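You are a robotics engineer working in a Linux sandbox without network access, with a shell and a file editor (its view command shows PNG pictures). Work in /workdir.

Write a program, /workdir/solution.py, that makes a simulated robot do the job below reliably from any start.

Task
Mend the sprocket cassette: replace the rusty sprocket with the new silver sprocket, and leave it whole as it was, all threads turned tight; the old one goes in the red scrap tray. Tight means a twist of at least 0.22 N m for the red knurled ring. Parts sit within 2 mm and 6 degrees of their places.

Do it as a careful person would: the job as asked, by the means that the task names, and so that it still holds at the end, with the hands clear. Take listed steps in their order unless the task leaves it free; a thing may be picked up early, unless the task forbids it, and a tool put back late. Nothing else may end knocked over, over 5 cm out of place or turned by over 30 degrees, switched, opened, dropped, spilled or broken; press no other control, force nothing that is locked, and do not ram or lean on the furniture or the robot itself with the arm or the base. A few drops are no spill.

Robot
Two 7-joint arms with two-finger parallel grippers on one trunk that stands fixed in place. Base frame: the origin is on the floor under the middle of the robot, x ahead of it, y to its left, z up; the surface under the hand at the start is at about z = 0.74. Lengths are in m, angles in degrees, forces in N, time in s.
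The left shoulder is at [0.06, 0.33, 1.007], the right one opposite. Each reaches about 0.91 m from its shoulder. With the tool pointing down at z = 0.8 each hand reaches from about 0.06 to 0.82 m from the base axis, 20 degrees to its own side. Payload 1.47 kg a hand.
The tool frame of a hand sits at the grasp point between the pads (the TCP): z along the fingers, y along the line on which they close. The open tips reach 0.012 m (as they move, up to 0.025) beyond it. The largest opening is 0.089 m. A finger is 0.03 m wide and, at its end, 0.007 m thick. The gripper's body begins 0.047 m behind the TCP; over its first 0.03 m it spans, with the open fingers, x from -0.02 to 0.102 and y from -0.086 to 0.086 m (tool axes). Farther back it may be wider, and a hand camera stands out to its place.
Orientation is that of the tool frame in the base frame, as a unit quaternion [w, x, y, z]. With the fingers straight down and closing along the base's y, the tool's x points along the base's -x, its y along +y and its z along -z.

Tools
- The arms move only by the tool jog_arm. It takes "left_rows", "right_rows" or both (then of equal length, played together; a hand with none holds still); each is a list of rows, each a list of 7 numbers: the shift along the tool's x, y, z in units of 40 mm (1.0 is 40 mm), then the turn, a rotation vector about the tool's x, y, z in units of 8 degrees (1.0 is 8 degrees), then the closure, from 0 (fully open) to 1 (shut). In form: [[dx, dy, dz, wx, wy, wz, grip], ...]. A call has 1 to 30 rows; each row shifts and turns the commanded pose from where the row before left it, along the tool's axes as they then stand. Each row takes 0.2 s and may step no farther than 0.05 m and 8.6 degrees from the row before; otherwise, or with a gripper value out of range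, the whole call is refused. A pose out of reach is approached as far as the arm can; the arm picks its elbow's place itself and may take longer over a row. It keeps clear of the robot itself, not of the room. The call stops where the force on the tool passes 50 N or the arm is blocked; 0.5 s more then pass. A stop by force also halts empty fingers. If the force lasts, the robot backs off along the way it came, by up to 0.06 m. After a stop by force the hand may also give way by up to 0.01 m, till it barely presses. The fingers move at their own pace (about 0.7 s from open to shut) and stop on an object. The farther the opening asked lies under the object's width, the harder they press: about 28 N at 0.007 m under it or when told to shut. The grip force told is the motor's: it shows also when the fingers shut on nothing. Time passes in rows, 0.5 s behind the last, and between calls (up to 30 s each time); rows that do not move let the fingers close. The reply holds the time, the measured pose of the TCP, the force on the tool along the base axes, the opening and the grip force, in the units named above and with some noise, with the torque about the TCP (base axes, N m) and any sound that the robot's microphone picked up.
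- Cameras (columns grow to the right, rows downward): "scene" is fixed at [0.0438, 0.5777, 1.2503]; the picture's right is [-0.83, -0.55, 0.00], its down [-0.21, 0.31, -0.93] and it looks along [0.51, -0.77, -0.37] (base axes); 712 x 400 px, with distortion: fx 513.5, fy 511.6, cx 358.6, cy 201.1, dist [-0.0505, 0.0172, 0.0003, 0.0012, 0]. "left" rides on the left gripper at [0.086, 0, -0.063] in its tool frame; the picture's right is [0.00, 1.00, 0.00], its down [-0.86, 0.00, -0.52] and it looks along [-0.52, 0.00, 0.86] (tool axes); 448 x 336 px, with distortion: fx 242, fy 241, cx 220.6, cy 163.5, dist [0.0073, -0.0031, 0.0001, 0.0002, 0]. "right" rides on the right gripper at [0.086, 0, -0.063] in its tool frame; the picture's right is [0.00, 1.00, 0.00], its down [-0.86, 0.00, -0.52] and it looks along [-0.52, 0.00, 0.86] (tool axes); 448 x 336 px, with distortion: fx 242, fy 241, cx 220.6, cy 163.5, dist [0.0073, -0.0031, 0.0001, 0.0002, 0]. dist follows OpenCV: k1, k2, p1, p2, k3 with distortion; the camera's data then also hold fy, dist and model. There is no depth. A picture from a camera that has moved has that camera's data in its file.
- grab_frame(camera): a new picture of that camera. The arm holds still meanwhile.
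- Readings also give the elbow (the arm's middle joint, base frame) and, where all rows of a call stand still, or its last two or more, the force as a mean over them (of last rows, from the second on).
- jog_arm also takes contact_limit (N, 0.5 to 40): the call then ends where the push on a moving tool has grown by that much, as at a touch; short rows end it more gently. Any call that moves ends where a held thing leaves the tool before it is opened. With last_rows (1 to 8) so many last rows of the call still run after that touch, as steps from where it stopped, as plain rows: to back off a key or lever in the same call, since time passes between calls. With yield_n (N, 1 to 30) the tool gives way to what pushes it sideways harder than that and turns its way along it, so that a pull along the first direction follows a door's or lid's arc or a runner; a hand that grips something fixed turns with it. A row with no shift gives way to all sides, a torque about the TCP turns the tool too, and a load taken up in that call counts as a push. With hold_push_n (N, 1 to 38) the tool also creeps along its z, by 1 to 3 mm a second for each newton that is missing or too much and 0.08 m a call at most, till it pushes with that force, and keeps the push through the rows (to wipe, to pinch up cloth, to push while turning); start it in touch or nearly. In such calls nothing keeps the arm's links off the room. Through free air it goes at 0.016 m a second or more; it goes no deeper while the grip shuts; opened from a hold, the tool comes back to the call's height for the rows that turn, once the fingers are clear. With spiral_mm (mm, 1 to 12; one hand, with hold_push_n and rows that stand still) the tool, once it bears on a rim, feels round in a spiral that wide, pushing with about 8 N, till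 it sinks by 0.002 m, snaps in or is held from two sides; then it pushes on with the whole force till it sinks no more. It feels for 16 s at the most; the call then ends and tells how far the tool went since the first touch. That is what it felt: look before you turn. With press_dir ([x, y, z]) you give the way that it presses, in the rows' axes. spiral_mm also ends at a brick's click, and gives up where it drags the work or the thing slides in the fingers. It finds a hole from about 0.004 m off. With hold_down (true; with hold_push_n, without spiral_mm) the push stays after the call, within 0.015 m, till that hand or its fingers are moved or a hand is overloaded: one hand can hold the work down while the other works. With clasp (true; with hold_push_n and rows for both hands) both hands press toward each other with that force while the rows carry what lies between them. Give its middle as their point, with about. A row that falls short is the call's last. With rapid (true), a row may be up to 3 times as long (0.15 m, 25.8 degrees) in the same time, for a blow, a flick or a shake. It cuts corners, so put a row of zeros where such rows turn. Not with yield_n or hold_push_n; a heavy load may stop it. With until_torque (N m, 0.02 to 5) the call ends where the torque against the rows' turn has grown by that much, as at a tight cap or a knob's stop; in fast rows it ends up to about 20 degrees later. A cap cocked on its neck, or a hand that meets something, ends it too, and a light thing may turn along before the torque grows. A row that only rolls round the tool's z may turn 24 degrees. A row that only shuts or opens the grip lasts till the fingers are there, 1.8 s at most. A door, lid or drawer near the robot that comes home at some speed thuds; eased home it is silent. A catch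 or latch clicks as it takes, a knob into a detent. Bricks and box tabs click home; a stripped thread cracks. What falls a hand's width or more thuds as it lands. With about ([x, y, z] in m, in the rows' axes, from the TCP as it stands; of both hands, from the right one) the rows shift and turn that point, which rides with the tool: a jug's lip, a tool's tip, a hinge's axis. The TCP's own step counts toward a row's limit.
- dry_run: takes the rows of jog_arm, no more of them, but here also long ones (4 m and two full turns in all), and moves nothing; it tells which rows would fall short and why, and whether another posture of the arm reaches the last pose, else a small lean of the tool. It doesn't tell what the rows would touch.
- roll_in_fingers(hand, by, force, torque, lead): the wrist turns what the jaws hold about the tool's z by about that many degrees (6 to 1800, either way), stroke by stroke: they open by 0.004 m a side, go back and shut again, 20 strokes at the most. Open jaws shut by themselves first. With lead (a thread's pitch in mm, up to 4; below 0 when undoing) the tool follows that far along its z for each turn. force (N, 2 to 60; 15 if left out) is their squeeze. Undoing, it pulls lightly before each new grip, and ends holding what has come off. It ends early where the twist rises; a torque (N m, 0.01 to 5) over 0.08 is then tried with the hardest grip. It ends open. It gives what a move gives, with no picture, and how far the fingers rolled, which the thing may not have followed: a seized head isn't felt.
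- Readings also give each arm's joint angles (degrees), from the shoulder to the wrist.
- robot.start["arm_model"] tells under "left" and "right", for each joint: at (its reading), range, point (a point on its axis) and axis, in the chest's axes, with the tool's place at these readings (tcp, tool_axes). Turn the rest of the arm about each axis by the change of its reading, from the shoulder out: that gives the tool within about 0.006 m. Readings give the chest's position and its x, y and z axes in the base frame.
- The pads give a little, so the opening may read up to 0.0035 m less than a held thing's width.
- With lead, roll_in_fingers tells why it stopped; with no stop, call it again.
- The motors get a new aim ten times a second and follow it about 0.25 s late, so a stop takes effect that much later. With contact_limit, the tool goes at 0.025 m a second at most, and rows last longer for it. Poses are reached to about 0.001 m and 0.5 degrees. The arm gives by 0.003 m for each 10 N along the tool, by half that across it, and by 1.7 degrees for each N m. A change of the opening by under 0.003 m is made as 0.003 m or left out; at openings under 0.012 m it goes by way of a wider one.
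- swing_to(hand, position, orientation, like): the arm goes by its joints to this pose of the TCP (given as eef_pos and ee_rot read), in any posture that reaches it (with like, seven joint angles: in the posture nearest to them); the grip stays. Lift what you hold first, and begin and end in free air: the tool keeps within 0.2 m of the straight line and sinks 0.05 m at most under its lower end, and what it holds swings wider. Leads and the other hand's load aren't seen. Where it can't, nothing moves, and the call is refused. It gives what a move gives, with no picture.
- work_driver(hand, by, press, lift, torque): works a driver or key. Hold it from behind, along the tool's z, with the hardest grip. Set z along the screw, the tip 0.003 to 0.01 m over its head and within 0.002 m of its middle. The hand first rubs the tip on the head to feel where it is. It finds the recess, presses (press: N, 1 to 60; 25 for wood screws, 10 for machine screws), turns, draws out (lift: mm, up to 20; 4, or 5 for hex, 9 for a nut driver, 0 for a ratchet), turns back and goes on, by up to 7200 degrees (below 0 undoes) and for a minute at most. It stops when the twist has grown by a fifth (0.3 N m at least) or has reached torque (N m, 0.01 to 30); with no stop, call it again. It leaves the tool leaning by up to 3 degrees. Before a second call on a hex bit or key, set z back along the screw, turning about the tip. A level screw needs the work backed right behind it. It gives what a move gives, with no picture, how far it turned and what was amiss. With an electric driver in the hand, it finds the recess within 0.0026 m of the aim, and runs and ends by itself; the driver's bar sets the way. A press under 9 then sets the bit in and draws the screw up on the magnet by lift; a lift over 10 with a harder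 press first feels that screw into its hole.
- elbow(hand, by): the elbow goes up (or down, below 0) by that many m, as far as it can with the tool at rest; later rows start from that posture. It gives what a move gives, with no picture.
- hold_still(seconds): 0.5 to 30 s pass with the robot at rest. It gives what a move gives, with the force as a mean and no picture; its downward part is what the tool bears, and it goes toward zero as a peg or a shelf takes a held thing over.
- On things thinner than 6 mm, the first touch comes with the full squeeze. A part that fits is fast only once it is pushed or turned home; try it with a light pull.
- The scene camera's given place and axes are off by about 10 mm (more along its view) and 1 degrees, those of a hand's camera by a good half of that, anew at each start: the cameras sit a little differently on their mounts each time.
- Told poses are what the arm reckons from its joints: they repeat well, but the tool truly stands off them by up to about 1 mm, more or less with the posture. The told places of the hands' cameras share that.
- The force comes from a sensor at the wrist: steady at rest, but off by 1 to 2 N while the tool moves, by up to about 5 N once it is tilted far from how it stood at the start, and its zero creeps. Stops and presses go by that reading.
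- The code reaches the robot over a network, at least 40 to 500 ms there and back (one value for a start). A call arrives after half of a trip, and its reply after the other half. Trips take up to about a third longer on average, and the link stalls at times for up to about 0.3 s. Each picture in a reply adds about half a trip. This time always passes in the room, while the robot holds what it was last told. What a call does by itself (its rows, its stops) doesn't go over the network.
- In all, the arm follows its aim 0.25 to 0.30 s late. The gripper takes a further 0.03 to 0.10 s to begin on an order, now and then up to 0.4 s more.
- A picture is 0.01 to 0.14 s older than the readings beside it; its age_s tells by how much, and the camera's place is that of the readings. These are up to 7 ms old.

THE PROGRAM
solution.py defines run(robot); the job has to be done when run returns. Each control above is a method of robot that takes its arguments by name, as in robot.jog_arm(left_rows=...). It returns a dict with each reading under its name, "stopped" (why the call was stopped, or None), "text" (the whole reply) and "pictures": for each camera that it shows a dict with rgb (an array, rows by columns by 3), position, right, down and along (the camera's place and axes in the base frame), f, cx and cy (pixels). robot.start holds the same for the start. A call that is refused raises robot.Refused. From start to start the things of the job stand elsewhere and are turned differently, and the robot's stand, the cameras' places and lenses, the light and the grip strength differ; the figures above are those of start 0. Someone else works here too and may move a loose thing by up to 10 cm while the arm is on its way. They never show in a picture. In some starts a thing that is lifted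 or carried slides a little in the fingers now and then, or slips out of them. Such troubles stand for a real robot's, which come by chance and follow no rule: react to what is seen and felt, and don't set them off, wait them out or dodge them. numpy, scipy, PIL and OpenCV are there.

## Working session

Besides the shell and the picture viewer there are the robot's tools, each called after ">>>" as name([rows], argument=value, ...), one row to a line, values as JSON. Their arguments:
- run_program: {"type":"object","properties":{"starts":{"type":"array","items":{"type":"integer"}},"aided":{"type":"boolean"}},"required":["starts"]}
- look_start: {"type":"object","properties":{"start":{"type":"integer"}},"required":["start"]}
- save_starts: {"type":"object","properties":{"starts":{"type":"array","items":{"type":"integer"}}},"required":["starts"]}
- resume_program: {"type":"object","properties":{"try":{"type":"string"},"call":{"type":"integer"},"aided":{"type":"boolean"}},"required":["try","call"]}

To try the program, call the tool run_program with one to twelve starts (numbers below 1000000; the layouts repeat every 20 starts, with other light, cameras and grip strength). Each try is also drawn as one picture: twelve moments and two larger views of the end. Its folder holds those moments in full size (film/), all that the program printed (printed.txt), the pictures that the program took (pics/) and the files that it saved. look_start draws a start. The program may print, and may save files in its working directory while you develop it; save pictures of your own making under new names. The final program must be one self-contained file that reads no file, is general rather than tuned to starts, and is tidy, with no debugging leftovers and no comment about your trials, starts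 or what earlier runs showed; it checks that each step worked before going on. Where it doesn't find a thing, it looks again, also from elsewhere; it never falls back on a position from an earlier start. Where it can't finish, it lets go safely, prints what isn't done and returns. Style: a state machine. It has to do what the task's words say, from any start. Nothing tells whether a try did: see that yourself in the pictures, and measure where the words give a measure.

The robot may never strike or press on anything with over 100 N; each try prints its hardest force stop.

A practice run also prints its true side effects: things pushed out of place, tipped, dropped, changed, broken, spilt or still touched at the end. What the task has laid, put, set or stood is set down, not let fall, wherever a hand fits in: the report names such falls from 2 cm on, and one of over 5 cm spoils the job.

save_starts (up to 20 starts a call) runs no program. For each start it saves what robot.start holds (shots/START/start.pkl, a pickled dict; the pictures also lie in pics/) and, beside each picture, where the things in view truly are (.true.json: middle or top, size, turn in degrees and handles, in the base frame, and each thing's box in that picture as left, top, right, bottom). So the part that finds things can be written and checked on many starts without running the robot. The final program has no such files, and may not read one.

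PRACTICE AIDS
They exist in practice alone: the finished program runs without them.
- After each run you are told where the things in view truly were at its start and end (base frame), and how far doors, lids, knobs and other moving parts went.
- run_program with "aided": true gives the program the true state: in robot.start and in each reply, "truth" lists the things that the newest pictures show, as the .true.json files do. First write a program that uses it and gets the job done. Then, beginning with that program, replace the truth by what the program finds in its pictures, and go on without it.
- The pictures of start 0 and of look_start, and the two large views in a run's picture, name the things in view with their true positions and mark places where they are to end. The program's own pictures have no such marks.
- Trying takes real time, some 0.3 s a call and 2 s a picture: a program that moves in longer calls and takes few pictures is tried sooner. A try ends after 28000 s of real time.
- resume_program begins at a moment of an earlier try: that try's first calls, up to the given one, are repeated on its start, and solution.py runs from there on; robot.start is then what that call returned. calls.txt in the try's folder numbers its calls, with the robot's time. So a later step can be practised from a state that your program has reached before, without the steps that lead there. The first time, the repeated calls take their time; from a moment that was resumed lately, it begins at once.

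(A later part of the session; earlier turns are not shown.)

```bash
cd /workdir; cat dev/head.py dev/p4_arm.py
```

```text
"""Mend a sprocket cassette: swap the rusty sprocket for the silver one and screw the ring tight.

One arm works at the hub. It lays the ring and the two small sprockets on bare table, scraps the
rusty one and builds the stack up again. The other arm helps where something lies out of reach.
Lengths are in m and angles in degrees unless said otherwise.
"""
import math
from collections import Counter

import cv2
import numpy as np
from scipy.optimize import least_squares
from scipy.spatial.transform import Rotation

# The robot
TABLE_Z = 0.74
WIDE_OPEN = 0.0889
WRIST_REACH = 0.645
WRIST_ROLL = 135.0          # how far the last joint is used to either side
MOUNT_SPREAD = (0.5, 0.5, 0.5, 5, 5, 10)    # how far a hand's camera may sit off: degrees, mm

# The cassette. Heights count from the top of the tight ring.
TABLE = -0.1546
PEG_TOP = TABLE + 0.029     # top of a sprocket that lies on a peg of the board
BOARD = TABLE + 0.012
HUB_RIM = -0.008
RING_FREE = 0.0064          # top of the ring where it rests on the start of its thread
OVER_AXLE = 0.046           # TCP height at which a held part passes over the axle
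HAND_OVER = (0.34, 0.0, 1.03)   # in the base frame: where the hands meet
SWING = 0.1                 # TCP height from which the arm may go by its joints
PITCH = 0.00106
SPLINES = 9
FLATS = 18                  # a sprocket's rim holds best at so many turns of the hand
TIGHT = 0.22                # N m

# Half a tooth, from its middle: share of the pitch, depth under the tip.
NEW_TOOTH = ((0, 0), (0.115, 0), (0.145, 0.0007), (0.235, 0.0035), (0.315, 0.00465), (0.4, 0.0052), (0.5, 0.0055))
WORN_TOOTH = ((0, 0), (0.05, 0), (0.11, 0.0013), (0.19, 0.0033), (0.29, 0.0046), (0.4, 0.0052), (0.5, 0.0055))

TRAY_SIZE = (0.148, 0.118)
TRAY_FLOOR, TRAY_RIM = 0.004, 0.025


class Trouble(Exception):
    """A step did not work."""


class Lost(Trouble):
    """A held part has left the fingers."""


# ---------------------------------------------------------------- an arm

DOWN = np.diag([-1.0, 1.0, -1.0])
STILL = np.zeros(6)
UPRIGHT = np.zeros(2)
UP = np.array([0.0, 0.0, 1.0])


def tool_axes(yaw, lean=UPRIGHT):
    """The tool pointing down. At yaw 0 it closes along y, with its camera toward the robot."""
    return turn_about([lean[0], lean[1], 0.0]) @ turn_z(yaw) @ DOWN


def yaw_and_lean(axes, near):
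    """The reverse of `tool_axes`, with the yaw within half a turn of `near`."""
    hinge = np.cross([0.0, 0.0, -1.0], axes[:, 2])
    sine = np.linalg.norm(hinge)
    lean = hinge / max(sine, 1e-12) * math.degrees(math.atan2(sine, -axes[2, 2]))
    level = turn_about(lean).T @ axes @ DOWN
    return near + wrap(math.degrees(math.atan2(level[1, 0], level[0, 0])) - near), lean[:2]


def fingertips(gap):
    """How far the fingertips reach past the TCP: the fingers swing on 55 mm links."""
    return math.sqrt(0.055 ** 2 - (gap / 2 - 0.009) ** 2) - 0.03


def along_fingers(distance):
    """Short steps along the tool's z, which end gently at a touch."""
    count = math.ceil(abs(distance) / 0.002)
    return [[0, 0, distance / count, 0, 0, 0]] * count


class Arm:
    def __init__(self, robot, side):
        self.robot, self.side = robot, side
        self.sign = 1 if side == "left" else -1
        self.shoulder = np.array([0.06, 0.33 * self.sign, 1.007])
        self.opening = WIDE_OPEN
        self.mount = np.zeros(6)    # the camera's error
        self.calibrated = False
        self.wood = None            # the table's tone in this camera
        self.load = None            # the held part
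        self.grasp = None           # its pose in the tool frame
        self.depth = 0.0            # how far along the fingers it lay when it was gripped
        self.read(robot.start)
        self.aim, self.aim_axes = self.place, self.axes     # the commanded pose

    def read(self, reply):
        def reading(name):
            return np.array(reply[f"{self.side}_{name}"], float)

        self.place, self.joints = reading("eef_pos"), reading("joint angles")
        self.axes = Rotation.from_quat(np.roll(reading("ee_rot"), -1)).as_matrix()
        self.yaw = yaw_and_lean(self.axes, self.easy_yaw(self.place) + self.sign * self.joints[6])[0]
        self.gap, self.squeeze = float(reading("finger_gap")), float(reading("finger_force"))
        self.force, self.torque = reading("ft_force"), reading("torque")  #DBG

    def follow(self, reply):
        """Take in the reply to a move, and make sure that the load is still there."""
        self.read(reply)
        log_call(self, reply)  #DBG
        astray = np.linalg.norm(self.aim - self.place) > 0.002 or np.abs(self.aim_axes - self.axes).max() > 0.03
        if reply["stopped"] or astray:
            self.aim, self.aim_axes = self.place, self.axes
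        if self.load and self.squeeze < 5:
            raise Lost(f"the {self.load.name} slipped out of the fingers")

    @property
    def lean(self):
        """How the tool is meant to lean: a slight lean is only the arm's give."""
        lean = yaw_and_lean(self.aim_axes, self.yaw)[1]
        return lean if np.linalg.norm(lean) > 4 else UPRIGHT

    def tips(self, gap, normal):
        """From the TCP to the fingertips: to their middle or, on a slanting face, to the end that meets it first."""
        axes = tool_axes(self.yaw, self.lean)
        slant = axes[:, 0] @ normal
        end = -0.009 * np.sign(slant) if abs(slant) > 0.07 else 0.0
        return axes @ [end, 0, fingertips(gap)] - 0.006 * abs(slant) * normal

    # What it can reach

    def bearing(self, place):
        return math.degrees(math.atan2(place[1] - self.shoulder[1], place[0] - self.shoulder[0]))

    def ceiling(self, place):
        """The highest that the TCP gets over a place, pointing down."""
        out = apart(place, self.shoulder) - 0.076
        return self.shoulder[2] - 0.247 + math.sqrt(max(WRIST_REACH ** 2 - out ** 2, 0.0))

    def nearest(self, place):
        """The place, drawn toward the shoulder till it is in reach."""
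        place = np.array(place, float)
        back = at(self.shoulder - place, 0.0) / apart(self.shoulder, place)
        while self.ceiling(place) < place[2]:
            place += 0.001 * back
        return place

    def easy_yaw(self, place):
        """The yaw at which the last joint stands in its middle."""
        return self.bearing(place) + 180 * self.sign

    def yaw_range(self, place):
        return self.easy_yaw(place) - WRIST_ROLL, self.easy_yaw(place) + WRIST_ROLL

    def in_range(self, place, yaw):
        return float(np.clip(yaw, *self.yaw_range(place)))

    # Moves

    def jog(self, steps, **limits):
        """Play steps of shift (m) and turn (degrees) in the tool's axes. Tells whether it was stopped."""
        closure = min(1.0, max(0.0, 1 - self.opening / WIDE_OPEN))
        for first in range(0, len(steps), 30):
            batch = np.array(steps[first:first + 30], float)
            rows = [[*row, closure] for row in (batch / [0.04, 0.04, 0.04, 8, 8, 8]).tolist()]
            reply = self.robot.jog_arm(**{f"{self.side}_rows": rows}, **limits)
            for step in batch:
                self.aim, self.aim_axes = self.aim + self.aim_axes @ step[:3], self.aim_axes @ turn_about(step[3:])
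            self.follow(reply)
            if reply["stopped"]:
                return True
        return False

    def steps(self, place, yaw, stride, lean=None):
        """Steps along a straight line, which dips where it would leave the arm's reach."""
        from_yaw, from_lean = yaw_and_lean(self.aim_axes, self.yaw)
        turn = 0.0 if yaw is None else yaw - from_yaw
        tip = (self.lean if lean is None else lean) - from_lean
        count = max(1, math.ceil((abs(turn) + np.linalg.norm(tip)) / 8.2))
        while True:
            shares = np.linspace(0, 1, count + 1)
            points = self.aim + shares[:, None] * (place - self.aim)
            points[1:, 2] = [min(point[2], self.ceiling(point) + 0.002) for point in points[1:]]
            if np.linalg.norm(np.diff(points, axis=0), axis=1).max() <= stride or count > 150:
                break
            count += 1
        axes = [tool_axes(from_yaw + share * turn, from_lean + share * tip) for share in shares]
        return [np.r_[a.T @ (q - p), Rotation.from_matrix(a.T @ b).as_rotvec(degrees=True)]
                for p, q, a, b in zip(points, points[1:], axes, axes[1:])]

    def move(self, place, yaw=None, stride=0.04, settle=1, lean=None):
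        stopped = self.jog(self.steps(place, yaw, stride, lean) + [STILL] * settle)
        over = self.place[2] - min(place[2], self.ceiling(place))
        turned = yaw is None or abs(self.yaw - yaw) < 5
        if stopped or apart(self.place, place) > 0.006 or not -0.02 < over < 0.006 or not turned:
            raise Trouble(f"the {self.side} arm did not get where it was sent")

    def rise(self, z):
        if min(z, self.ceiling(self.place)) > self.place[2] + 0.0015:
            self.move(at(self.aim, z))

    def wound_up(self):
        """On straight lines the elbow drifts aside and the shoulder's joints wind up."""
        return abs(self.joints[2]) > 25

    def swing(self, place, yaw, z):
        """Rise to z and go by the joints to that height over the place, into the posture with the elbow up."""
        if self.place[2] < z - 0.003:
            self.move(self.nearest(at(self.place, z)))
        place = self.nearest(at(place, max(place[2], z)))
        roll = float(np.clip(yaw - self.easy_yaw(place), -160, 160))
        posture = [-self.sign * self.bearing(place), 0, 0, 120, 0, 80, self.sign * roll]
        try:
            self.swing_to(place, tool_axes(self.easy_yaw(place) + roll), like=posture)
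        except self.robot.Refused:
            log("PRINT swing refused")  #DBG
            self.move(place, yaw, lean=UPRIGHT)

    def swing_to(self, place, axes, **posture):
        turn = np.roll(Rotation.from_matrix(axes).as_quat(), 1)
        reply = self.robot.swing_to(hand=self.side, position=place.tolist(), orientation=turn.tolist(), **posture)
        self.aim, self.aim_axes = place, axes
        self.follow(reply)

    def feel(self, distance, limit=4.0):
        """Go along the fingers till something is met. Tells whether something was."""
        return self.jog(along_fingers(distance), contact_limit=limit)

    def press(self, **search):
        """Push lightly along the fingers, then give way to whatever pushes them sideways."""
        if not self.jog([STILL], hold_push_n=8, **search):
            self.feel(0.002, limit=1.0)

    def twist(self, angle, lift=0.0, stride=23.0, **limits):
        count = max(1, math.ceil(abs(angle) / stride))
        return self.jog([[0, 0, -lift / count, 0, 0, -angle / count]] * count, **limits)

    def turn_tight(self, torque):
        """Turn what is gripped on, and let go of it. Tells whether the wrist has felt that torque."""
        reply = self.robot.roll_in_fingers(hand=self.side, by=90, force=30, torque=torque, lead=1000 * PITCH)
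        self.load = None
        self.follow(reply)
        self.opening = self.gap
        return "rose to the torque" in str(reply["stopped"])

    # The fingers

    def open(self, gap=WIDE_OPEN):
        self.load = None
        if gap != self.opening:
            self.opening = gap
            self.jog([STILL])

    def grip(self, part, seen):
        self.open(part.width - 0.012)
        if abs(self.gap - part.width) > 0.004 or self.squeeze < 8:
            self.open(part.width + 0.012)
            raise Trouble(f"the fingers did not get hold of the {part.name}")
        self.load, self.grasp = part, seen.within(self.place, self.axes)
        self.depth = self.grasp.place[2]

    def held(self):
        """Where the held part is."""
        return self.grasp.carried(self.place, self.axes)

    def touch(self, part, place, yaw=None, slack=0.004, normal=UP):
        """Feel the height of a part's top, expected at `place`, with the fingertips."""
        start = place - self.tips(part.touch_gap, normal) + (slack + 0.002) * normal
        self.rise(start[2])
        self.open(part.touch_gap)
        if apart(self.place, start) > 0.003 or yaw is not None and abs(yaw - self.yaw) > 3:
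            self.move(at(start, self.aim[2]), yaw)
        self.jog(self.steps(start, yaw, 0.005) + along_fingers(2 * slack + 0.005), contact_limit=4.0)
        top = place[2] + (self.place + self.tips(self.gap, normal) - place) @ normal
        log("   touch", part.name, "found-expected", (top - place[2]) * 1000)  #DBG
        self.rise(self.place[2] + 0.002)
        return top

    def take(self, part, seen, less=0.0):
        """From just over a part, put the fingers round it, that much less deep than usual, and grip it."""
        self.open(part.width + 0.012)
        normal = seen.axes[:, 2]
        place = seen.place - self.tips(part.width, normal) - (part.bite - less) * normal
        self.jog(self.steps(place, None, 0.002), contact_limit=5.0)
        if (self.place - place) @ normal > 0.0015:
            raise Trouble(f"the fingers do not get round the {part.name}")
        self.grip(part, seen)

    # The camera

    def look(self, past_load=False):
        reply = self.robot.grab_frame(camera=self.side)
        log_truth(reply)  #DBG
        return self.view(reply["pictures"][self.side], past_load)

    def view(self, picture, past_load=False):
        view = View(picture, self.mount)
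        tip = fingertips(self.gap) + 0.0005
        for side in (-1, 1):
            finger = [(x, side * (self.gap / 2 + y), z) for x in (-0.016, 0.016)
                      for y, z in ((-0.0004, tip), (0.009, tip), (-0.0004, -0.03), (0.04, -0.03))]
            view.hide(np.array(finger) @ self.axes.T + self.place, 1 if self.calibrated else 4)
        if past_load and self.load:
            view.hide(self.load.body(self.held().place))
        return view

    def inspect_load(self, view=None):
        """Measure how the held part sits in the fingers. Tells whether it sits level and at the depth it was taken."""
        part, expected, view = self.load, self.held(), view or self.look()
        seen = part.find(view, expected.place, 0.012, [expected.place[2]], expected, 2.5, 6.0)
        if seen is None:
            log("   in hand", part.name, "NOT SEEN")  #DBG
            return False
        log("   raw z", (seen.place[2] - expected.place[2]) * 1000)  #DBG
        doubt = np.clip(0.8 * (seen.place[2] - expected.place[2]), -0.0008, 0.0008)
        seen = part.orient(view, seen, expected.yaw).at_height(seen.place[2] - doubt, view.eye)
        self.grasp = seen.within(self.place, self.axes)
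        log("   in hand", part.name, "offset", self.grasp.place * 1000, "deep", 1000 * (self.depth - self.grasp.place[2]), "moved", (seen.place - expected.place) * 1000, wrap(seen.yaw - expected.yaw), "tilt", seen.tilt, "q", seen.quality, "at", seen.place)  #DBG
        return seen.tilt < 4 and abs(self.grasp.place[2] - self.depth) < 0.0018
```

```bash
cd /workdir; sed -n 1,420p dev/p5_job.py
```

```text
# ---------------------------------------------------------------- the job

class Repair:
    """A state machine: each state does one step, checks it and returns the next state."""

    def __init__(self, robot):
        self.robot = robot
        self.arms = [Arm(robot, "left"), Arm(robot, "right")]
        self.main = self.arm = None     # the arm that works at the hub; the arm now at work
        self.ring = Ring()
        self.black = Sprocket("black sprocket", "grey", 12, 0.0261, -0.008)
        self.gold = Sprocket("gold sprocket", "gold", 13, 0.0282, -0.013)
        self.rusty = Sprocket("rusty sprocket", "brown", 14, 0.0300, -0.018, WORN_TOOTH)
        self.silver = Sprocket("silver sprocket", "grey", 14, 0.0302, -0.018)
        self.largest = Sprocket("largest sprocket", "grey", 24, 0.0502, -0.0373)
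        self.stack = [self.rusty, self.gold, self.black, self.ring]
        self.goal = [self.silver, self.gold, self.black, self.ring]
        self.part = None                # the part that the present step is about
        self.fallen = None              # a part that has slipped out of the fingers
        self.clinging = None            # a sprocket that has brought the next one up with it
        self.hub, self.top = None, TABLE_Z - TABLE
        self.clues = []                 # (teeth, turn) of the sprockets as they sat on the hub
        self.tray = None                # its middle and the way of its long side
        self.floor = self.bare = None   # a raster on the table, and which of its cells are bare
        self.bad_spots = []             # places where a part could not be laid down
        self.bad_yaws = []              # turns of the hand at which a loose part could not be gripped
        self.scrapped = self.threaded = self.tight = False
        self.visits = Counter()

    def run(self):
        state = self.choose
        while state:
            log_state(self, state)  #DBG
            try:
                state = state()
            except Lost as trouble:
                print(trouble)
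                state = self.note_loss
            except (Trouble, self.robot.Refused) as trouble:
                print(trouble)
                state = self.recover
            if state not in (None, self.choose, self.give_up):
                self.visits[state.__name__, self.part] += 1
                if self.visits[state.__name__, self.part] > 12:
                    state = self.give_up

    def attempt(self, state):
        """How often this state has been entered before, for the present part."""
        return self.visits[state.__name__, self.part] - 1

    def choose(self):
        """Decide from what is where on the next step."""
        if not self.clues:
            return self.find_cassette
        if self.tray is None:
            return self.survey
        wanted = self.goal[len(self.stack)] if self.scrapped and len(self.stack) < len(self.goal) else None
        if self.arm.load:
            self.part = self.arm.load
            if self.part.flipped:
                return self.turn_over
            if self.part is self.rusty and self.reaches(self.arm, self.tray[0]):
                return self.scrap
            return self.fit if self.part is wanted and self.arm is self.main else self.lay_down
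        if self.fallen:
            self.part = self.fallen
            return self.fetch
        if self.rusty in self.stack:
            self.part = self.stack[-1]
            return self.unscrew if self.part is self.ring else self.pull
        if wanted or not self.scrapped:
            self.part = wanted or self.rusty
            return self.fetch
        self.part = self.ring
        return self.screw_down if not self.threaded else self.tighten if not self.tight else self.finish

    def recover(self):
        """After a failed step, let go of a part that is still on the hub."""
        if self.arm and self.arm.load in self.stack:
            self.arm.open(self.arm.load.width + 0.012)
        return self.choose

    # ------------------------------------------------------------ getting about

    @property
    def table(self):
        return self.top + TABLE

    @property
    def high(self):
        return self.top + OVER_AXLE

    def reaches(self, arm, place):
        return arm.ceiling(place) > self.table + 0.13

    def other(self, arm):
        return self.arms[arm is self.arms[0]]

    def use(self, arm):
        """Let this arm work, with the other out of the way."""
        if arm is not self.arm:
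            self.stow(self.other(arm))
            self.arm = arm
        return arm

    def stow(self, arm):
        arm.rise(self.high)
        arm.swing(np.array([0.30, 0.40 * arm.sign, 1.12]), 50 * arm.sign, self.top + SWING)

    def travel(self, place, yaw, lean=UPRIGHT):
        """Go up over the axle's height, across, and down."""
        arm = self.arm
        if apart(arm.place, place) > 0.02 or abs(arm.yaw - yaw) > 12 or not np.allclose(arm.lean, lean, atol=2):
            arm.rise(self.high)
            if arm.load and arm.wound_up():
                arm.swing(arm.place, arm.yaw, self.top + SWING)
            elif not arm.load and (arm.wound_up() or abs(arm.yaw - yaw) > 100):
                arm.swing(place, yaw, self.top + SWING)
            arm.move(at(place, max(place[2], self.high)), yaw, stride=0.03, lean=lean)
        if abs(arm.place[2] - place[2]) > 0.003 or apart(arm.place, place) > 0.003 or abs(arm.yaw - yaw) > 2:
            arm.move(place, yaw, stride=0.03)

    def clearance(self, place, yaw):
        """The room between the cassette and the hand that works down at the table."""
        if place[2] > self.top + self.largest.seat:
            return math.inf
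        x, y, _ = tool_axes(yaw).T @ at(self.hub - place[:2], 0.0)
        wrist = math.hypot(x, y) - 0.053
        fingers = math.hypot(max(abs(x) - 0.025, 0), max(abs(y) - 0.088, 0))
        camera = math.hypot(max(-x, x - 0.125, 0), max(abs(y) - 0.035, 0))
        return min(wrist, fingers, camera) - self.largest.radius

    def best_yaw(self, place, dislike=lambda yaw: 0, snap=lambda yaw: yaw):
        """A yaw for work at the table: clear of the cassette, with the camera on the robot's side."""
        low, high = self.arm.yaw_range(place)
        effort = 0.04 if self.arm.load else 0.01

        def cost(yaw):
            return (1000 * max(0, 0.035 - self.clearance(place, yaw)) + 0.03 * abs(wrap(yaw))
                    + max(0, abs(wrap(yaw)) - 95) + effort * abs(yaw - self.arm.yaw) + dislike(yaw))

        return min(map(snap, np.arange(low - 10, high + 10, 2.0)), key=cost)

    def best_lean(self, seen, yaw):
        """The hand leans as the part does. Close to the cassette it tips away, about the line on which it closes."""
        tips = (0, 7, -7, 11, -11, 15, -15)
        wrists = [turn_about(tip * tool_axes(yaw)[:, 1]) @ seen.axes[:, 2] for tip in tips]
        wrist = max(wrists, key=lambda up: min(self.clearance(seen.place + 0.11 * at(up, 0.0), yaw), 0.01))
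        lean = np.degrees(np.arcsin([-wrist[1], wrist[0]]))
        return lean if np.linalg.norm(lean) > 5 else UPRIGHT

    def over(self, place):
        """Where the hand stands to look at a loose part: above it, but not against the cassette."""
        out = place[:2] - self.hub
        if place[2] < self.top + self.largest.seat:
            out *= max(1.0, 0.115 / np.linalg.norm(out))
        return at(self.hub + out, place[2] + 0.07)

    def lookouts(self, first=None):
        """Views of the table from high up, each from another place."""
        places = [] if first is None else [(min(first[0] - 0.06, self.hub[0] - 0.1), first[1])]
        places += [self.hub + [-back, aside] for back in (0.15, 0.27, 0.0) for aside in (0, 0.17, -0.17)]
        for x, y in places:
            place = self.arm.nearest((max(x, 0.28), y, self.table + 0.28))
            self.travel(place, self.arm.in_range(place, 0.0))
            yield self.arm.look(past_load=True)

    # ------------------------------------------------------------ finding things

    def first_views(self):
        """What the hands' cameras show at the start; after a failure, new pictures from elsewhere."""
        attempt = self.attempt(self.find_cassette)
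        for arm in self.arms:
            if attempt:
                place = (0.25 + 0.08 * (attempt % 3), (0.05 + 0.1 * (attempt % 2)) * arm.sign, self.table + 0.34)
                self.use(arm)
                self.travel(np.array(place), 20 * arm.sign)
                yield arm.look()
            else:
                yield arm.view(self.robot.start["pictures"][arm.side])

    def find_cassette(self):
        """Look for the red ring over a toothed cone, then make sure of it from above."""
        grid, score = Grid((0.55, 0.0), 0.45, 0.0015), 0
        for view in self.first_views():
            red = cv2.dilate(np.maximum(self.ring.match(view, grid, self.top)[0], 0), np.ones((7, 7)))
            teeth = self.largest.match(view, grid, self.top + self.largest.seat)[0]
            score = score + cv2.dilate(red * (teeth + 0.1), np.ones((11, 11)))
        for _ in range(3):
            guess = grid.place(peak(score))
            score[grid.distance(guess) < 0.05] = 0
            arm = self.use(min(self.arms, key=lambda a: apart(a.shoulder, guess)))
            place = arm.nearest(at(guess - [0.03, 0], self.table + 0.31))
            self.travel(place, arm.in_range(place, 0.0))
            view = arm.look()
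            ring = self.ring.find_roughly(view, guess, self.top)
            if ring and self.largest.under(view, ring):
                log("   guess", guess, "ring", ring.place, ring.quality)  #DBG
                self.hub, self.main = ring.at_height(self.top, view.eye).place[:2], arm
                return self.measure_cassette
        raise Trouble("the cassette is not in sight")

    def measure_cassette(self):
        """Look at the cassette from all round, to place both it and the camera, and feel its height."""
        arm, sightings = self.main, []
        arm.open()
        yaws = np.linspace(*arm.yaw_range(self.hub), 4)[::arm.sign]
        for back, z, yaw in [(0.05, 0.09, yaws[0])] + [(0, 0.04, yaw) for yaw in yaws] + [(0.05, 0.065, yaws[3])]:
            if abs(yaw - arm.yaw) > 45:
                arm.twist(yaw - arm.yaw)
            arm.move(arm.nearest(at(self.hub - [back, 0], self.top + z)), yaw)
            view = arm.look()
            ring = self.ring.find_roughly(view, self.hub, self.top)
            both = ((self.ring, ring), (self.largest, ring and self.largest.under(view, ring)))
            sightings += [(view, part, seen) for part, seen in both if seen]

        def placed(top):
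            return calibrate([(view, part, top + part.seat, seen) for view, part, seen in sightings])

        place = at(placed(self.top)[1], self.top)
        self.travel(at(place, self.high), arm.easy_yaw(place))
        top = arm.touch(self.ring, place, slack=0.008)
        arm.rise(self.high)
        if abs(top - self.top) > 0.0075:
            raise Trouble("the ring is not at the height at which it was seen")
        mount, hub, true = placed(top)
        teeth = self.largest.teeth
        turns = np.radians([seen.yaw for (_, part, _), seen in zip(sightings, true) if part is self.largest])
        if len(turns) < 2:
            raise Trouble("the largest sprocket is not in sight")
        self.hub, self.top, arm.mount, arm.calibrated = hub, top, mount, True
        self.clues.append((teeth, np.degrees(np.angle(np.exp(1j * teeth * turns).sum())) / teeth))
        log("   hub", self.hub * 1000, "top", self.top * 1000, "phase", self.clues[0][1])  #DBG
        return self.choose

    def survey(self):
        """Before anything is taken apart: find the tray, the new sprocket and room to lay things down."""
        self.arm.open()
        tray = None
        for view in self.lookouts():
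            self.map_table(view)
            found = find_tray(view, self.hub, self.table)
            if found and (found[2] or not tray):
                tray = found[:2]
            self.silver.seen = self.silver.seen or self.find_loose(self.silver, view, self.hub, 0.4)
            if tray and self.silver.seen and len(self.free_spots([self.main])) >= 3:
                self.tray = tray
                log("   tray", tray, "silver", self.silver.seen.place)  #DBG
                return self.choose
        raise Trouble("the scrap tray, the silver sprocket or room on the table is not in sight")

    def find_loose(self, part, view, around, within):
        """A sighting of a part that lies on the table, on the board, on one of its pegs or aslant."""
        heights = [self.table + part.height, self.top + BOARD + part.height, self.top + PEG_TOP]
        if part.seen:
            heights = [part.seen.place[2]] + [z for z in heights if abs(z - part.seen.place[2]) > 0.005]
        elif part is self.silver:
            heights.reverse()
        tries = [([z], None, 2.0, 3.0, 0.0) for z in heights]
        tries.append(([part.seen.place[2] if part.seen else self.table + 0.014], part.seen, 6.0, 15.0, 0.15))
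        found, best = None, 0.5
        for *how, doubt in tries:
            seen = part.find(view, around, within, *how)
            if seen and seen.quality - doubt > best and any(self.reaches(arm, seen.place) for arm in self.arms):
                found, best = seen, seen.quality - doubt
            if best > 0.7:
                break
        return found

    def map_table(self, view):
        if self.bare is None:
            self.floor = Grid(self.hub - [0.1, 0], 0.4, 0.004)
            self.bare = np.zeros(self.floor.x.shape, bool)
        bare, _, self.arm.wood = bare_table(view, self.floor, self.table, self.arm.wood)
        self.bare |= bare

    def free_spots(self, arms):
        """Places on bare table, in front of the hub and as near to it as the hand has room for."""
        floor = self.floor
        room = cv2.distanceTransform(self.bare.astype(np.uint8), cv2.DIST_L2, 5) * floor.cell
        usable = (room > 0.05) & (floor.distance(self.hub) > 0.15) & (floor.x > 0.27) & (floor.x < self.hub[0])
        for arm in arms:
            usable &= (floor.distance(arm.shoulder) > 0.3) & (floor.distance(arm.shoulder) < 0.67)
        for part in self.goal + [self.rusty]:
            if part.seen:
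                usable &= floor.distance(part.seen.place) > 0.09
        for spot in self.bad_spots:
            usable &= floor.distance(spot) > 0.04
        cost, spots = floor.distance(self.hub) + 4 * np.maximum(0.07 - room, 0), []
        while usable.any() and len(spots) < 3:
            spots.append(floor.place(peak(np.where(usable, -cost, -np.inf))))
            usable &= floor.distance(spots[-1]) > 0.09
        return spots

    def hub_yaw(self):
        """The turn of the splines: of those that the largest sprocket allows, the one that fits the rest."""
        teeth, yaw = self.clues[0]
        return max(yaw + np.arange(teeth) * 360 / teeth,
                   key=lambda turn: sum(math.cos(math.radians(n * (turn - seen))) for n, seen in self.clues))

    def feel_top(self, part, expected=0.0, slack=0.004):
        """How far the top of the stack stands over the seat of this part."""
        arm = self.use(self.main)
        if arm.load:
            arm.open(part.width + 0.012)
        if apart(arm.place, self.hub) > 0.006:
            self.travel(at(self.hub, self.high), arm.in_range(self.hub, arm.yaw))
        return arm.touch(part, at(self.hub, self.top + part.seat + expected), slack=slack) - self.top - part.seat

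    # ------------------------------------------------------------ the ring

    def regrip_ring(self, yaw):
        """Let go of the ring, turn the wrist back and grip it again, just over the black sprocket."""
        arm, ring = self.main, self.ring
        arm.open(ring.width + 0.011)
        if abs(yaw - arm.yaw) > 20:
            arm.twist(yaw - arm.yaw)
        arm.move(at(self.hub, self.top - 0.005 + fingertips(ring.width)), yaw, stride=0.004)
        arm.grip(ring, Sighting(at(self.hub, self.top + RING_FREE), np.eye(3)))

    def unscrew(self):
        """Undo the ring stroke by stroke till it follows a light pull."""
        arm, ring = self.use(self.main), self.ring
        arm.open(ring.width + 0.012)
        self.travel(at(self.hub, self.high), arm.easy_yaw(self.hub))
        risen = self.feel_top(ring, RING_FREE / 2, slack=0.006)
        low, high = arm.yaw_range(self.hub)
        for stroke in range(12):
            self.regrip_ring(low)
            if stroke == 0:
                arm.twist(45, stride=5)
            arm.twist(high - arm.yaw, PITCH * (high - arm.yaw) / 360)
            risen += PITCH * (high - low) / 360
            if risen > RING_FREE - 0.001:
                arm.grasp = Sighting(at(self.hub, self.top + RING_FREE), np.eye(3)).within(arm.place, arm.axes)
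                if not arm.feel(-0.012, limit=6.0):
                    self.stack.remove(ring)
                    arm.rise(self.high + 0.005)
                    arm.inspect_load()
                    return self.lay_down
        arm.open(ring.width + 0.012)
        raise Trouble("the ring does not come off")

    def screw_down(self):
        """Turn the ring on till it meets the sprockets. If it jams or does not catch, take it off again."""
        arm, ring = self.main, self.ring
        over, jams = self.feel_top(ring, RING_FREE / 2, slack=0.006), 0
        low, high = arm.yaw_range(self.hub)
        for stroke in range(14):
            self.regrip_ring(high)
            stopped = arm.twist(low - high, PITCH * (low - high) / 360, until_torque=0.15)
            if stopped or stroke == 2:
                over = self.feel_top(ring, over / 2, slack=over / 2 + 0.003)
                self.threaded = stopped and over < 0.0008
                if self.threaded:
                    return self.choose
                jams += stopped
                if jams > 1 or not stopped and over > RING_FREE - 0.0007:
                    break
        print("the ring does not run down its thread")
        return self.unscrew

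    def tighten(self):
        """Turn the ring on till the wrist feels well more than the twist asked for, and feel that it is down."""
        arm, ring = self.main, self.ring
        if self.attempt(self.tighten):
            self.feel_top(ring)
        self.regrip_ring(arm.easy_yaw(self.hub))
        self.tight = arm.turn_tight(TIGHT * max(1.8 - 0.2 * self.attempt(self.tighten), 1.25))
        if self.feel_top(ring) > 0.0008:
            self.threaded = self.tight = False
        if not self.tight:
            raise Trouble("the ring is not tight yet")
        return self.choose

    # ------------------------------------------------------------ parts off the hub and onto it

    def pull(self):
        """Draw the top sprocket off the hub."""
        arm, part = self.use(self.main), self.part
        near = arm.in_range(self.hub, 0.0) + (25 + 20 * self.attempt(self.pull)) * arm.sign
        self.travel(at(self.hub, self.high), part.grip_yaw(self.hub_yaw(), near))
        over = self.feel_top(part)
        if not -0.002 < over < 0.004:
            return self.note_loss
        self.lift_off(part, over, twist=self.clinging is part)
        view = arm.look()
        if arm.inspect_load(view) and part.home_yaw is None:
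            part.home_yaw = arm.held().yaw
            self.clues += [(part.teeth, part.home_yaw), (SPLINES, part.home_yaw)]
            log("   hub yaw", self.hub_yaw())  #DBG
        view.hide(circle(part.radius - 0.001, -0.001) + arm.held().place)
        if self.stack and not self.seen_seated(self.stack[-1], view):
            self.clinging = part
            self.lower(part, self.top + part.seat)
            self.stack.append(part)
            raise Trouble(f"the {self.stack[-2].name} clings to the {part.name}")
        return self.choose

    def seen_seated(self, part, view):
        seat = Sighting(at(self.hub, self.top + part.seat), np.eye(3))
        return part.coloured(view, seat) or part.find(view, self.hub, 0.004, [seat.place[2]]) is not None

    def lift_off(self, part, over, twist=False):
        """Grip the top part and draw it up the splines. Where it snags, the hand gives way and goes on.

        A twist, where it is just free and the splines still hold the next sprocket, parts two that cling.
        """
        arm = self.main
        arm.take(part, Sighting(at(self.hub, self.top + part.seat + over), turn_z(self.seat_yaw(part))))
        sunk = max(HUB_RIM - part.seat - over, 0.0)
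        clear = arm.place[2] + sunk + 0.008
        if twist:
            arm.feel(-sunk - part.height - 0.0003, limit=15.0)
            for angle in (6, -12, 6):
                arm.twist(angle, stride=3)
        if all(arm.feel(min(arm.place[2] - clear, -0.002), limit=15.0) for _ in range(4)):
            arm.open(part.width + 0.012)
            raise Trouble(f"the {part.name} sticks on the hub")
```

```bash
cd /workdir; sed -n 420,900p dev/p5_job.py
```

```text
            raise Trouble(f"the {part.name} sticks on the hub")
        self.stack.remove(part)
        arm.rise(self.high)

    def seat_yaw(self, part):
        """The turn that fits the splines and is nearest to how the part sat before."""
        yaw = self.hub_yaw()
        return yaw if part.home_yaw is None else part.home_yaw + wrap(yaw - part.home_yaw, 360 / SPLINES)

    def fitting_yaw(self, nudge=0.0):
        """The hand's yaw at which the held part fits the splines, if the wrist allows just as it sat before."""
        arm, part = self.main, self.main.load
        if part is self.ring:
            return arm.in_range(self.hub, arm.yaw)
        same = arm.yaw + wrap(self.seat_yaw(part) + nudge - arm.held().yaw)
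        skips = sorted(range(-12, 13), key=lambda k: (k % SPLINES != 0, abs(k)))
        return next(yaw for yaw in same + np.array(skips) * 360 / SPLINES if abs(yaw - arm.easy_yaw(self.hub)) < 160)

    def lower(self, part, top):
        """Bring the held part down till its top is at that height. Tells whether it got there."""
        arm = self.main

        def short():
            return arm.held().place[2] - top

        for _ in range(4):
            before = short()
            arm.feel(before + 0.004, limit=3.0)
            log("   lowered", part.name, "short", short() * 1000)  #DBG
            if not 0.001 < short() < before - 0.001:
                break
        if short() > 0.001:
            arm.press()
            log("   pressed", short() * 1000)  #DBG
        if short() > 0.0018:
            arm.press(spiral_mm=4)
            log("   spiralled", short() * 1000, (arm.held().place[:2] - self.hub) * 1000)  #DBG
        return short() < 0.003 and apart(arm.held().place, self.hub) < 0.004

    def fit(self):
        """Lower the held part onto the hub and let go of it."""
        arm, part = self.main, self.part
        rest = RING_FREE if part is self.ring else part.seat
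        entry = RING_FREE if part is self.ring else HUB_RIM + part.height
        for nudge in (0.0, 0.0, 2.9, -2.9):
            self.travel(at(self.hub, self.high + 0.003), self.fitting_yaw())
            if not arm.inspect_load() and self.attempt(self.fit) < 4:
                print(f"the {part.name} has slid in the fingers")
                return self.lay_down
            yaw = self.fitting_yaw(nudge)
            place = at(self.hub, self.top + entry + 0.004) - tool_axes(yaw) @ arm.grasp.place
            arm.move(at(place, arm.aim[2]), yaw)
            arm.move(place, yaw, stride=0.01, settle=3)
            log("   aim error", (arm.place - place) * 1000, arm.yaw - yaw)  #DBG
            if self.lower(part, self.top + rest):
                self.stack.append(part)
                return self.check_seat
            arm.feel(-0.008, limit=15.0)
        print(f"the {part.name} does not go onto the hub")
        return self.lay_down

    def check_seat(self):
        """Feel and see that the part lies on its seat."""
        arm, part = self.main, self.part
        rest = RING_FREE if part is self.ring else 0.0
        over = self.feel_top(part, rest)
        if abs(over - rest) > 0.0012:
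            print(f"the {part.name} does not lie on its seat")
            self.lift_off(part, over)
            return self.lay_down
        arm.rise(self.high)
        arm.open()
        place = at(self.hub, self.top + part.seat + rest)
        seen = part.find(arm.look(), place, 0.012, [place[2]], Sighting(place, turn_z(self.seat_yaw(part))), 2.0, 6.0)
        log("   seated", part.name, seen and ((seen.place - place) * 1000, seen.tilt, seen.quality))  #DBG
        if seen and seen.quality > 0.5 and (apart(seen.place, place) > 0.003 or seen.tilt > 6):
            print(f"the {part.name} lies askew on the hub")
            self.stack.remove(part)
            return self.note_loss
        return self.choose

    # ------------------------------------------------------------ at the table

    def note_loss(self):
        """The part is neither in the hand nor on its seat: it has to be looked for."""
        part = self.part
        self.arm.open()
        if part in self.stack and part is not self.ring:
            self.stack.remove(part)
        if part not in self.stack:
            self.fallen, part.seen, part.oriented = part, None, False
        self.arm.look()  #DBG
        self.robot.grab_frame(camera="scene")  #DBG
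        return self.choose

    def search(self, part):
        """Look for a part that is not where it was: on the hub, if it fell, and all over the table."""
        last = self.arm.place if part.seen is None else part.seen.place
        part.seen, part.oriented = None, False
        if part is self.fallen and self.arm is self.main:
            self.travel(at(self.hub, self.high + 0.01), self.arm.in_range(self.hub, 0.0))
            heights = self.top + np.array([part.seat, HUB_RIM + part.height, RING_FREE + 0.008])
            part.seen = part.find(self.arm.look(), self.hub, 0.025, heights, z_spread=6.0, tilt_spread=10.0)
            log("   on hub", part.seen and (part.seen.place, part.seen.tilt, part.seen.quality))  #DBG
        views = self.lookouts(last)
        while part.seen is None:
            view = next(views, None)
            if view is None:
                raise Trouble(f"the {part.name} is not in sight")
            part.seen = self.find_loose(part, view, self.hub, 0.45)

    def arm_for(self, part):
        """The arm to pick a part up with: the one that can take it to its goal, if that reaches it."""
        arm = self.main if part is not self.rusty or self.reaches(self.main, self.tray[0]) else self.other(self.main)
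        return self.use(arm if self.reaches(arm, part.seen.place) else self.other(arm))

    def unhandy(self, yaw):
        """Speaks against a grip from which the wrist cannot give a sprocket its turn, and against one that failed."""
        arm, part = self.arm, self.part
        cost = sum(20 * math.cos(math.radians(yaw - bad)) ** 4 for bad in self.bad_yaws)
        if arm is self.main and part.oriented and part not in (self.ring, self.rusty):
            cost += 8 * (abs(wrap(yaw + self.seat_yaw(part) - part.seen.yaw - arm.easy_yaw(self.hub))) > 145)
        return cost

    def crowding(self, view, part):
        """Gives, for a yaw of the hand, the share of the ground under the fingers that something else takes."""
        place, patch = part.seen.place, Grid(part.seen.place, 0.065, 0.003)
        view.hide(part.body(place))
        bare, seen, _ = bare_table(view, patch, self.table, self.arm.wood)
        taken = seen & ~bare & (place[2] < self.table + part.height + 0.008)
        if tray_margin(self.tray, place) > 0.015 and redness(view.plan(patch, self.table)[0])[seen].mean() > 0.3:
            taken = tray_margin(self.tray, patch.points(0.0)) < 0.006
        points = patch.points(0.0)[taken] - at(place, 0.0)

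        def share(yaw):
            x, y, _ = np.abs(points @ turn_z(yaw)).T
            return np.sum((x < 0.02) & (y < part.radius + 0.025)) * patch.cell ** 2 / (4 * 0.02 * 0.025)

        return share

    def fetch(self):
        """Pick a loose part up."""
        part = self.part
        self.arm.open()
        if part.seen is None:
            self.search(part)
        arm = self.arm_for(part)
        arm.open()
        if not arm.calibrated:
            self.measure_camera(part)
        self.travel(self.over(part.seen.place), self.best_yaw(part.seen.place, self.unhandy))
        view = arm.look()
        seen = self.find_loose(part, view, part.seen.place, 0.015)
        if seen is None:
            self.search(part)
            return self.choose
        part.seen = part.orient(view, seen, part.seen.yaw if part.oriented else None).levelled()
        part.oriented = True
        return self.pick_up(part, view)

    def pick_up(self, part, view):
        """Feel the height of the part that this view shows, grip it and lift it."""
        arm, seen, normal = self.arm, part.seen, part.seen.axes[:, 2]
        crowded = self.crowding(view, part)

        def dislike(yaw):
            return self.unhandy(yaw) + 100 * max(crowded(yaw) - 0.03, 0) + 30 * abs(tool_axes(yaw)[:, 1] @ normal)

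        yaw = self.best_yaw(seen.place + 0.05 * at(normal, 0.0), dislike, lambda yaw: part.grip_yaw(seen.yaw, yaw))
        log("   seen", part.name, seen.place * 1000, seen.yaw, seen.tilt, seen.quality, "yaw", arm.yaw, yaw, "crowded", [round(crowded(y), 2) for y in (yaw, arm.yaw, arm.yaw + 90)])  #DBG
        lean = self.best_lean(seen, yaw)
        if abs(yaw - arm.yaw) > 25 or lean.any():
            self.travel(self.over(seen.place), yaw, lean)
        self.bad_yaws.append(yaw)
        top = arm.touch(part, seen.place, yaw, normal=normal)
        if not -0.003 < top - seen.place[2] < 0.0045:
            arm.rise(top + 0.07)
            raise Trouble(f"the {part.name} is not where it was seen")
        flipped = part is not self.rusty and not seen.tilt and part.lies_flipped(seen.place[2], top, self.table)
        if not flipped:
            seen = seen.at_height(top, view.eye)
        arm.take(part, seen, max(0.0, self.table + 0.0008 + part.bite - seen.place[2]))
        part.flipped = flipped
        part.seen, self.fallen, self.bad_yaws = None, None, []
        arm.feel(-0.012, limit=15.0)
        arm.rise(top + 0.06)
        arm.inspect_load()
        return self.lay_down if (lean.any() or seen.tilt) and not flipped else self.choose

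    def turn_over(self):
        """Hand a part that is upside down to the other arm, which grips it from its other side."""
        giver, taker, part = self.arm, self.other(self.arm), self.part
        giver.rise(self.top + SWING)
        giver.swing_to(np.array(HAND_OVER), tool_axes(-90 * giver.sign, (-90 * giver.sign, 0)))
        held = giver.held()
        top = Sighting(held.place - part.plate * held.axes[:, 2], held.axes @ turn_about([180, 0, 0]))
        axes = giver.axes @ turn_about([180, 0, 0]) @ turn_z(100 * giver.sign)
        taker.open(part.width + 0.012)
        taker.swing_to(top.place - 0.09 * axes[:, 2], axes)
        taker.move(top.place - (fingertips(part.width) + 0.004) * axes[:, 2], stride=0.02)
        try:
            taker.take(part, top)
            giver.open(part.width + 0.012)
            self.arm, part.flipped = taker, False
        finally:
            empty = self.other(self.arm)
            empty.move(empty.aim - 0.08 * empty.axes[:, 2], stride=0.02)
            self.stow(empty)
        taker.swing(taker.place, taker.in_range(taker.place, 0.0), self.top + SWING)
        return self.choose

    def measure_camera(self, part):
        """Calibrate the helping arm's camera on a loose part."""
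        arm, sightings, place = self.arm, [], part.seen.place
        low, high = arm.yaw_range(place)
        yaws = np.linspace(max(low, -120), min(high, 120), 3)[::arm.sign]
        for back, z, yaw in [(0.06, 0.2, yaws[0])] + [(0, 0.14, yaw) for yaw in yaws] + [(0.05, 0.16, yaws[2])]:
            self.travel(arm.nearest(place + [-back, 0, z]), yaw)
            view = arm.look()
            seen = part.find_roughly(view, place, place[2])
            sightings += [(view, part, place[2], seen)] if seen else []
        part.seen = None
        arm.mount, axis, true = calibrate(sightings)
        arm.calibrated, part.seen = True, Sighting(at(axis, place[2]), true[0].axes)
        part.oriented = False

    def put(self, floor):
        """Set the held part down on a surface at that height, and draw the hand back."""
        arm, part = self.arm, self.arm.load

        def room():
            seen = arm.held()
            bottom = seen.place[2] - part.height - part.radius * math.sin(math.radians(seen.tilt))
            return min(bottom, arm.place[2] - fingertips(arm.gap)) - floor

        above = arm.place[2]
        arm.move(arm.aim - [0, 0, room() - 0.018], stride=0.02)
        arm.feel(0.028)
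        log("   put", part.name, "over floor", room() * 1000, arm.force)  #DBG
        if abs(room()) > 0.007:
            arm.rise(above)
            raise Trouble(f"the {part.name} does not come down where it should")
        seen = arm.held()
        arm.open(part.width + 0.009)
        part.seen, part.oriented = Sighting(at(seen.place, floor + part.height), turn_z(seen.yaw)), True
        arm.move(part.seen.place + [0, 0, 0.07], stride=0.01)

    def lay_down(self):
        """Lay the held part on bare table, where the arm that needs it next can reach it."""
        arm, part = self.arm, self.part
        arms = self.arms if part is self.rusty or arm is not self.main else [arm]
        if not self.free_spots(arms):
            self.bare[:] = False
            for view in self.lookouts():
                self.map_table(view)
                if self.free_spots(arms):
                    break
            else:
                raise Trouble("there is no room on the table")
        spot = self.free_spots(arms)[0]
        self.travel(at(spot, self.table + 0.125), self.best_yaw(at(spot, self.table)))
        if arm.calibrated:
            arm.inspect_load()
        patch = Grid(spot, 0.045, 0.003)
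        bare, seen, _ = bare_table(arm.look(past_load=True), patch, self.table, arm.wood)
        log("   spot", spot, "seen", seen.mean(), "not bare", (seen & ~bare).mean())  #DBG
        self.bad_spots.append(spot)
        if (seen & ~bare & (patch.distance(spot) < 0.045)).mean() > 0.03:
            self.bare[:] = False
            raise Trouble("something lies on the chosen spot")
        self.put(self.table)
        self.bad_spots.pop()
        return self.choose

    def scrap(self):
        """Set the rusty sprocket down in the middle of the tray, and see that the tray's red lies all round it."""
        arm = self.arm
        for height in (0.2, 0.13):
            middle, way = self.tray
            yaw = self.best_yaw(at(middle, self.table), lambda yaw: 6 * math.cos(math.radians(yaw - way)) ** 2)
            self.travel(at(middle, self.table + height), yaw)
            found = find_tray(arm.look(past_load=True), middle, self.table)
            log("   tray", found)  #DBG
            if found is None:
                found = next(filter(None, (find_tray(v, self.hub, self.table) for v in self.lookouts())), None)
            if found is None:
                raise Trouble("the scrap tray is not in sight")
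            if found[2] or apart(found[0], middle) > 0.025 or height > 0.15:
                self.tray = found[:2]
            if apart(self.tray[0], middle) > 0.02 or height > 0.15 and not found[2]:
                raise Trouble("the scrap tray is not where it was")
        arm.move(at(self.tray[0] + arm.place[:2] - arm.held().place[:2], arm.place[2]))
        self.put(self.table + TRAY_FLOOR)
        view, place = arm.look(), self.rusty.seen.place
        (face, ground), _ = view.sample(view.project(np.stack([circle(0.022), circle(0.039, -0.005)]) + place))
        paler = np.median(face[:, 1] / (face[:, 0] + 1)) / np.median(ground[:, 1] / (ground[:, 0] + 1))
        log("   scrapped", paler, (redness(ground) > 0.4).mean())  #DBG
        self.scrapped = paler > 1.15 and (redness(ground) > 0.4).mean() > 0.7
        if not self.scrapped:
            raise Trouble("the rusty sprocket is not seen in the tray")
        return self.choose

    # ------------------------------------------------------------ the end

    def finish(self):
        self.arm.open()
        self.stow(self.main)
        print("The cassette is mended and the rusty sprocket lies in the scrap tray.")
        return None

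    def give_up(self):
        """Set down what is held, take the hand away and tell what is left to do."""
        arm = self.arm or self.arms[0]
        if arm.load and arm.load not in self.stack:
            self.part = arm.load
            if not self.manages(self.lay_down) and arm.load:
                self.manages(self.put, self.table)
        self.manages(arm.open)
        self.manages(self.stow, arm)
        left = ["the rusty sprocket is not in the scrap tray"] * (not self.scrapped)
        left += [f"the {part.name} is not on the hub" for part in self.goal if part not in self.stack]
        left += ["the ring is not tightened"] * (not self.tight)
        print("Not done: " + "; ".join(left or ["the hand is not clear"]) + ".")
        return None

    def manages(self, step, *arguments):
        """Do a step of the retreat. Tells whether it worked."""
        try:
            step(*arguments)
        except (Trouble, self.robot.Refused) as trouble:
            print(trouble)
            return False
        return True


def run(robot):
    Repair(robot).run()
```

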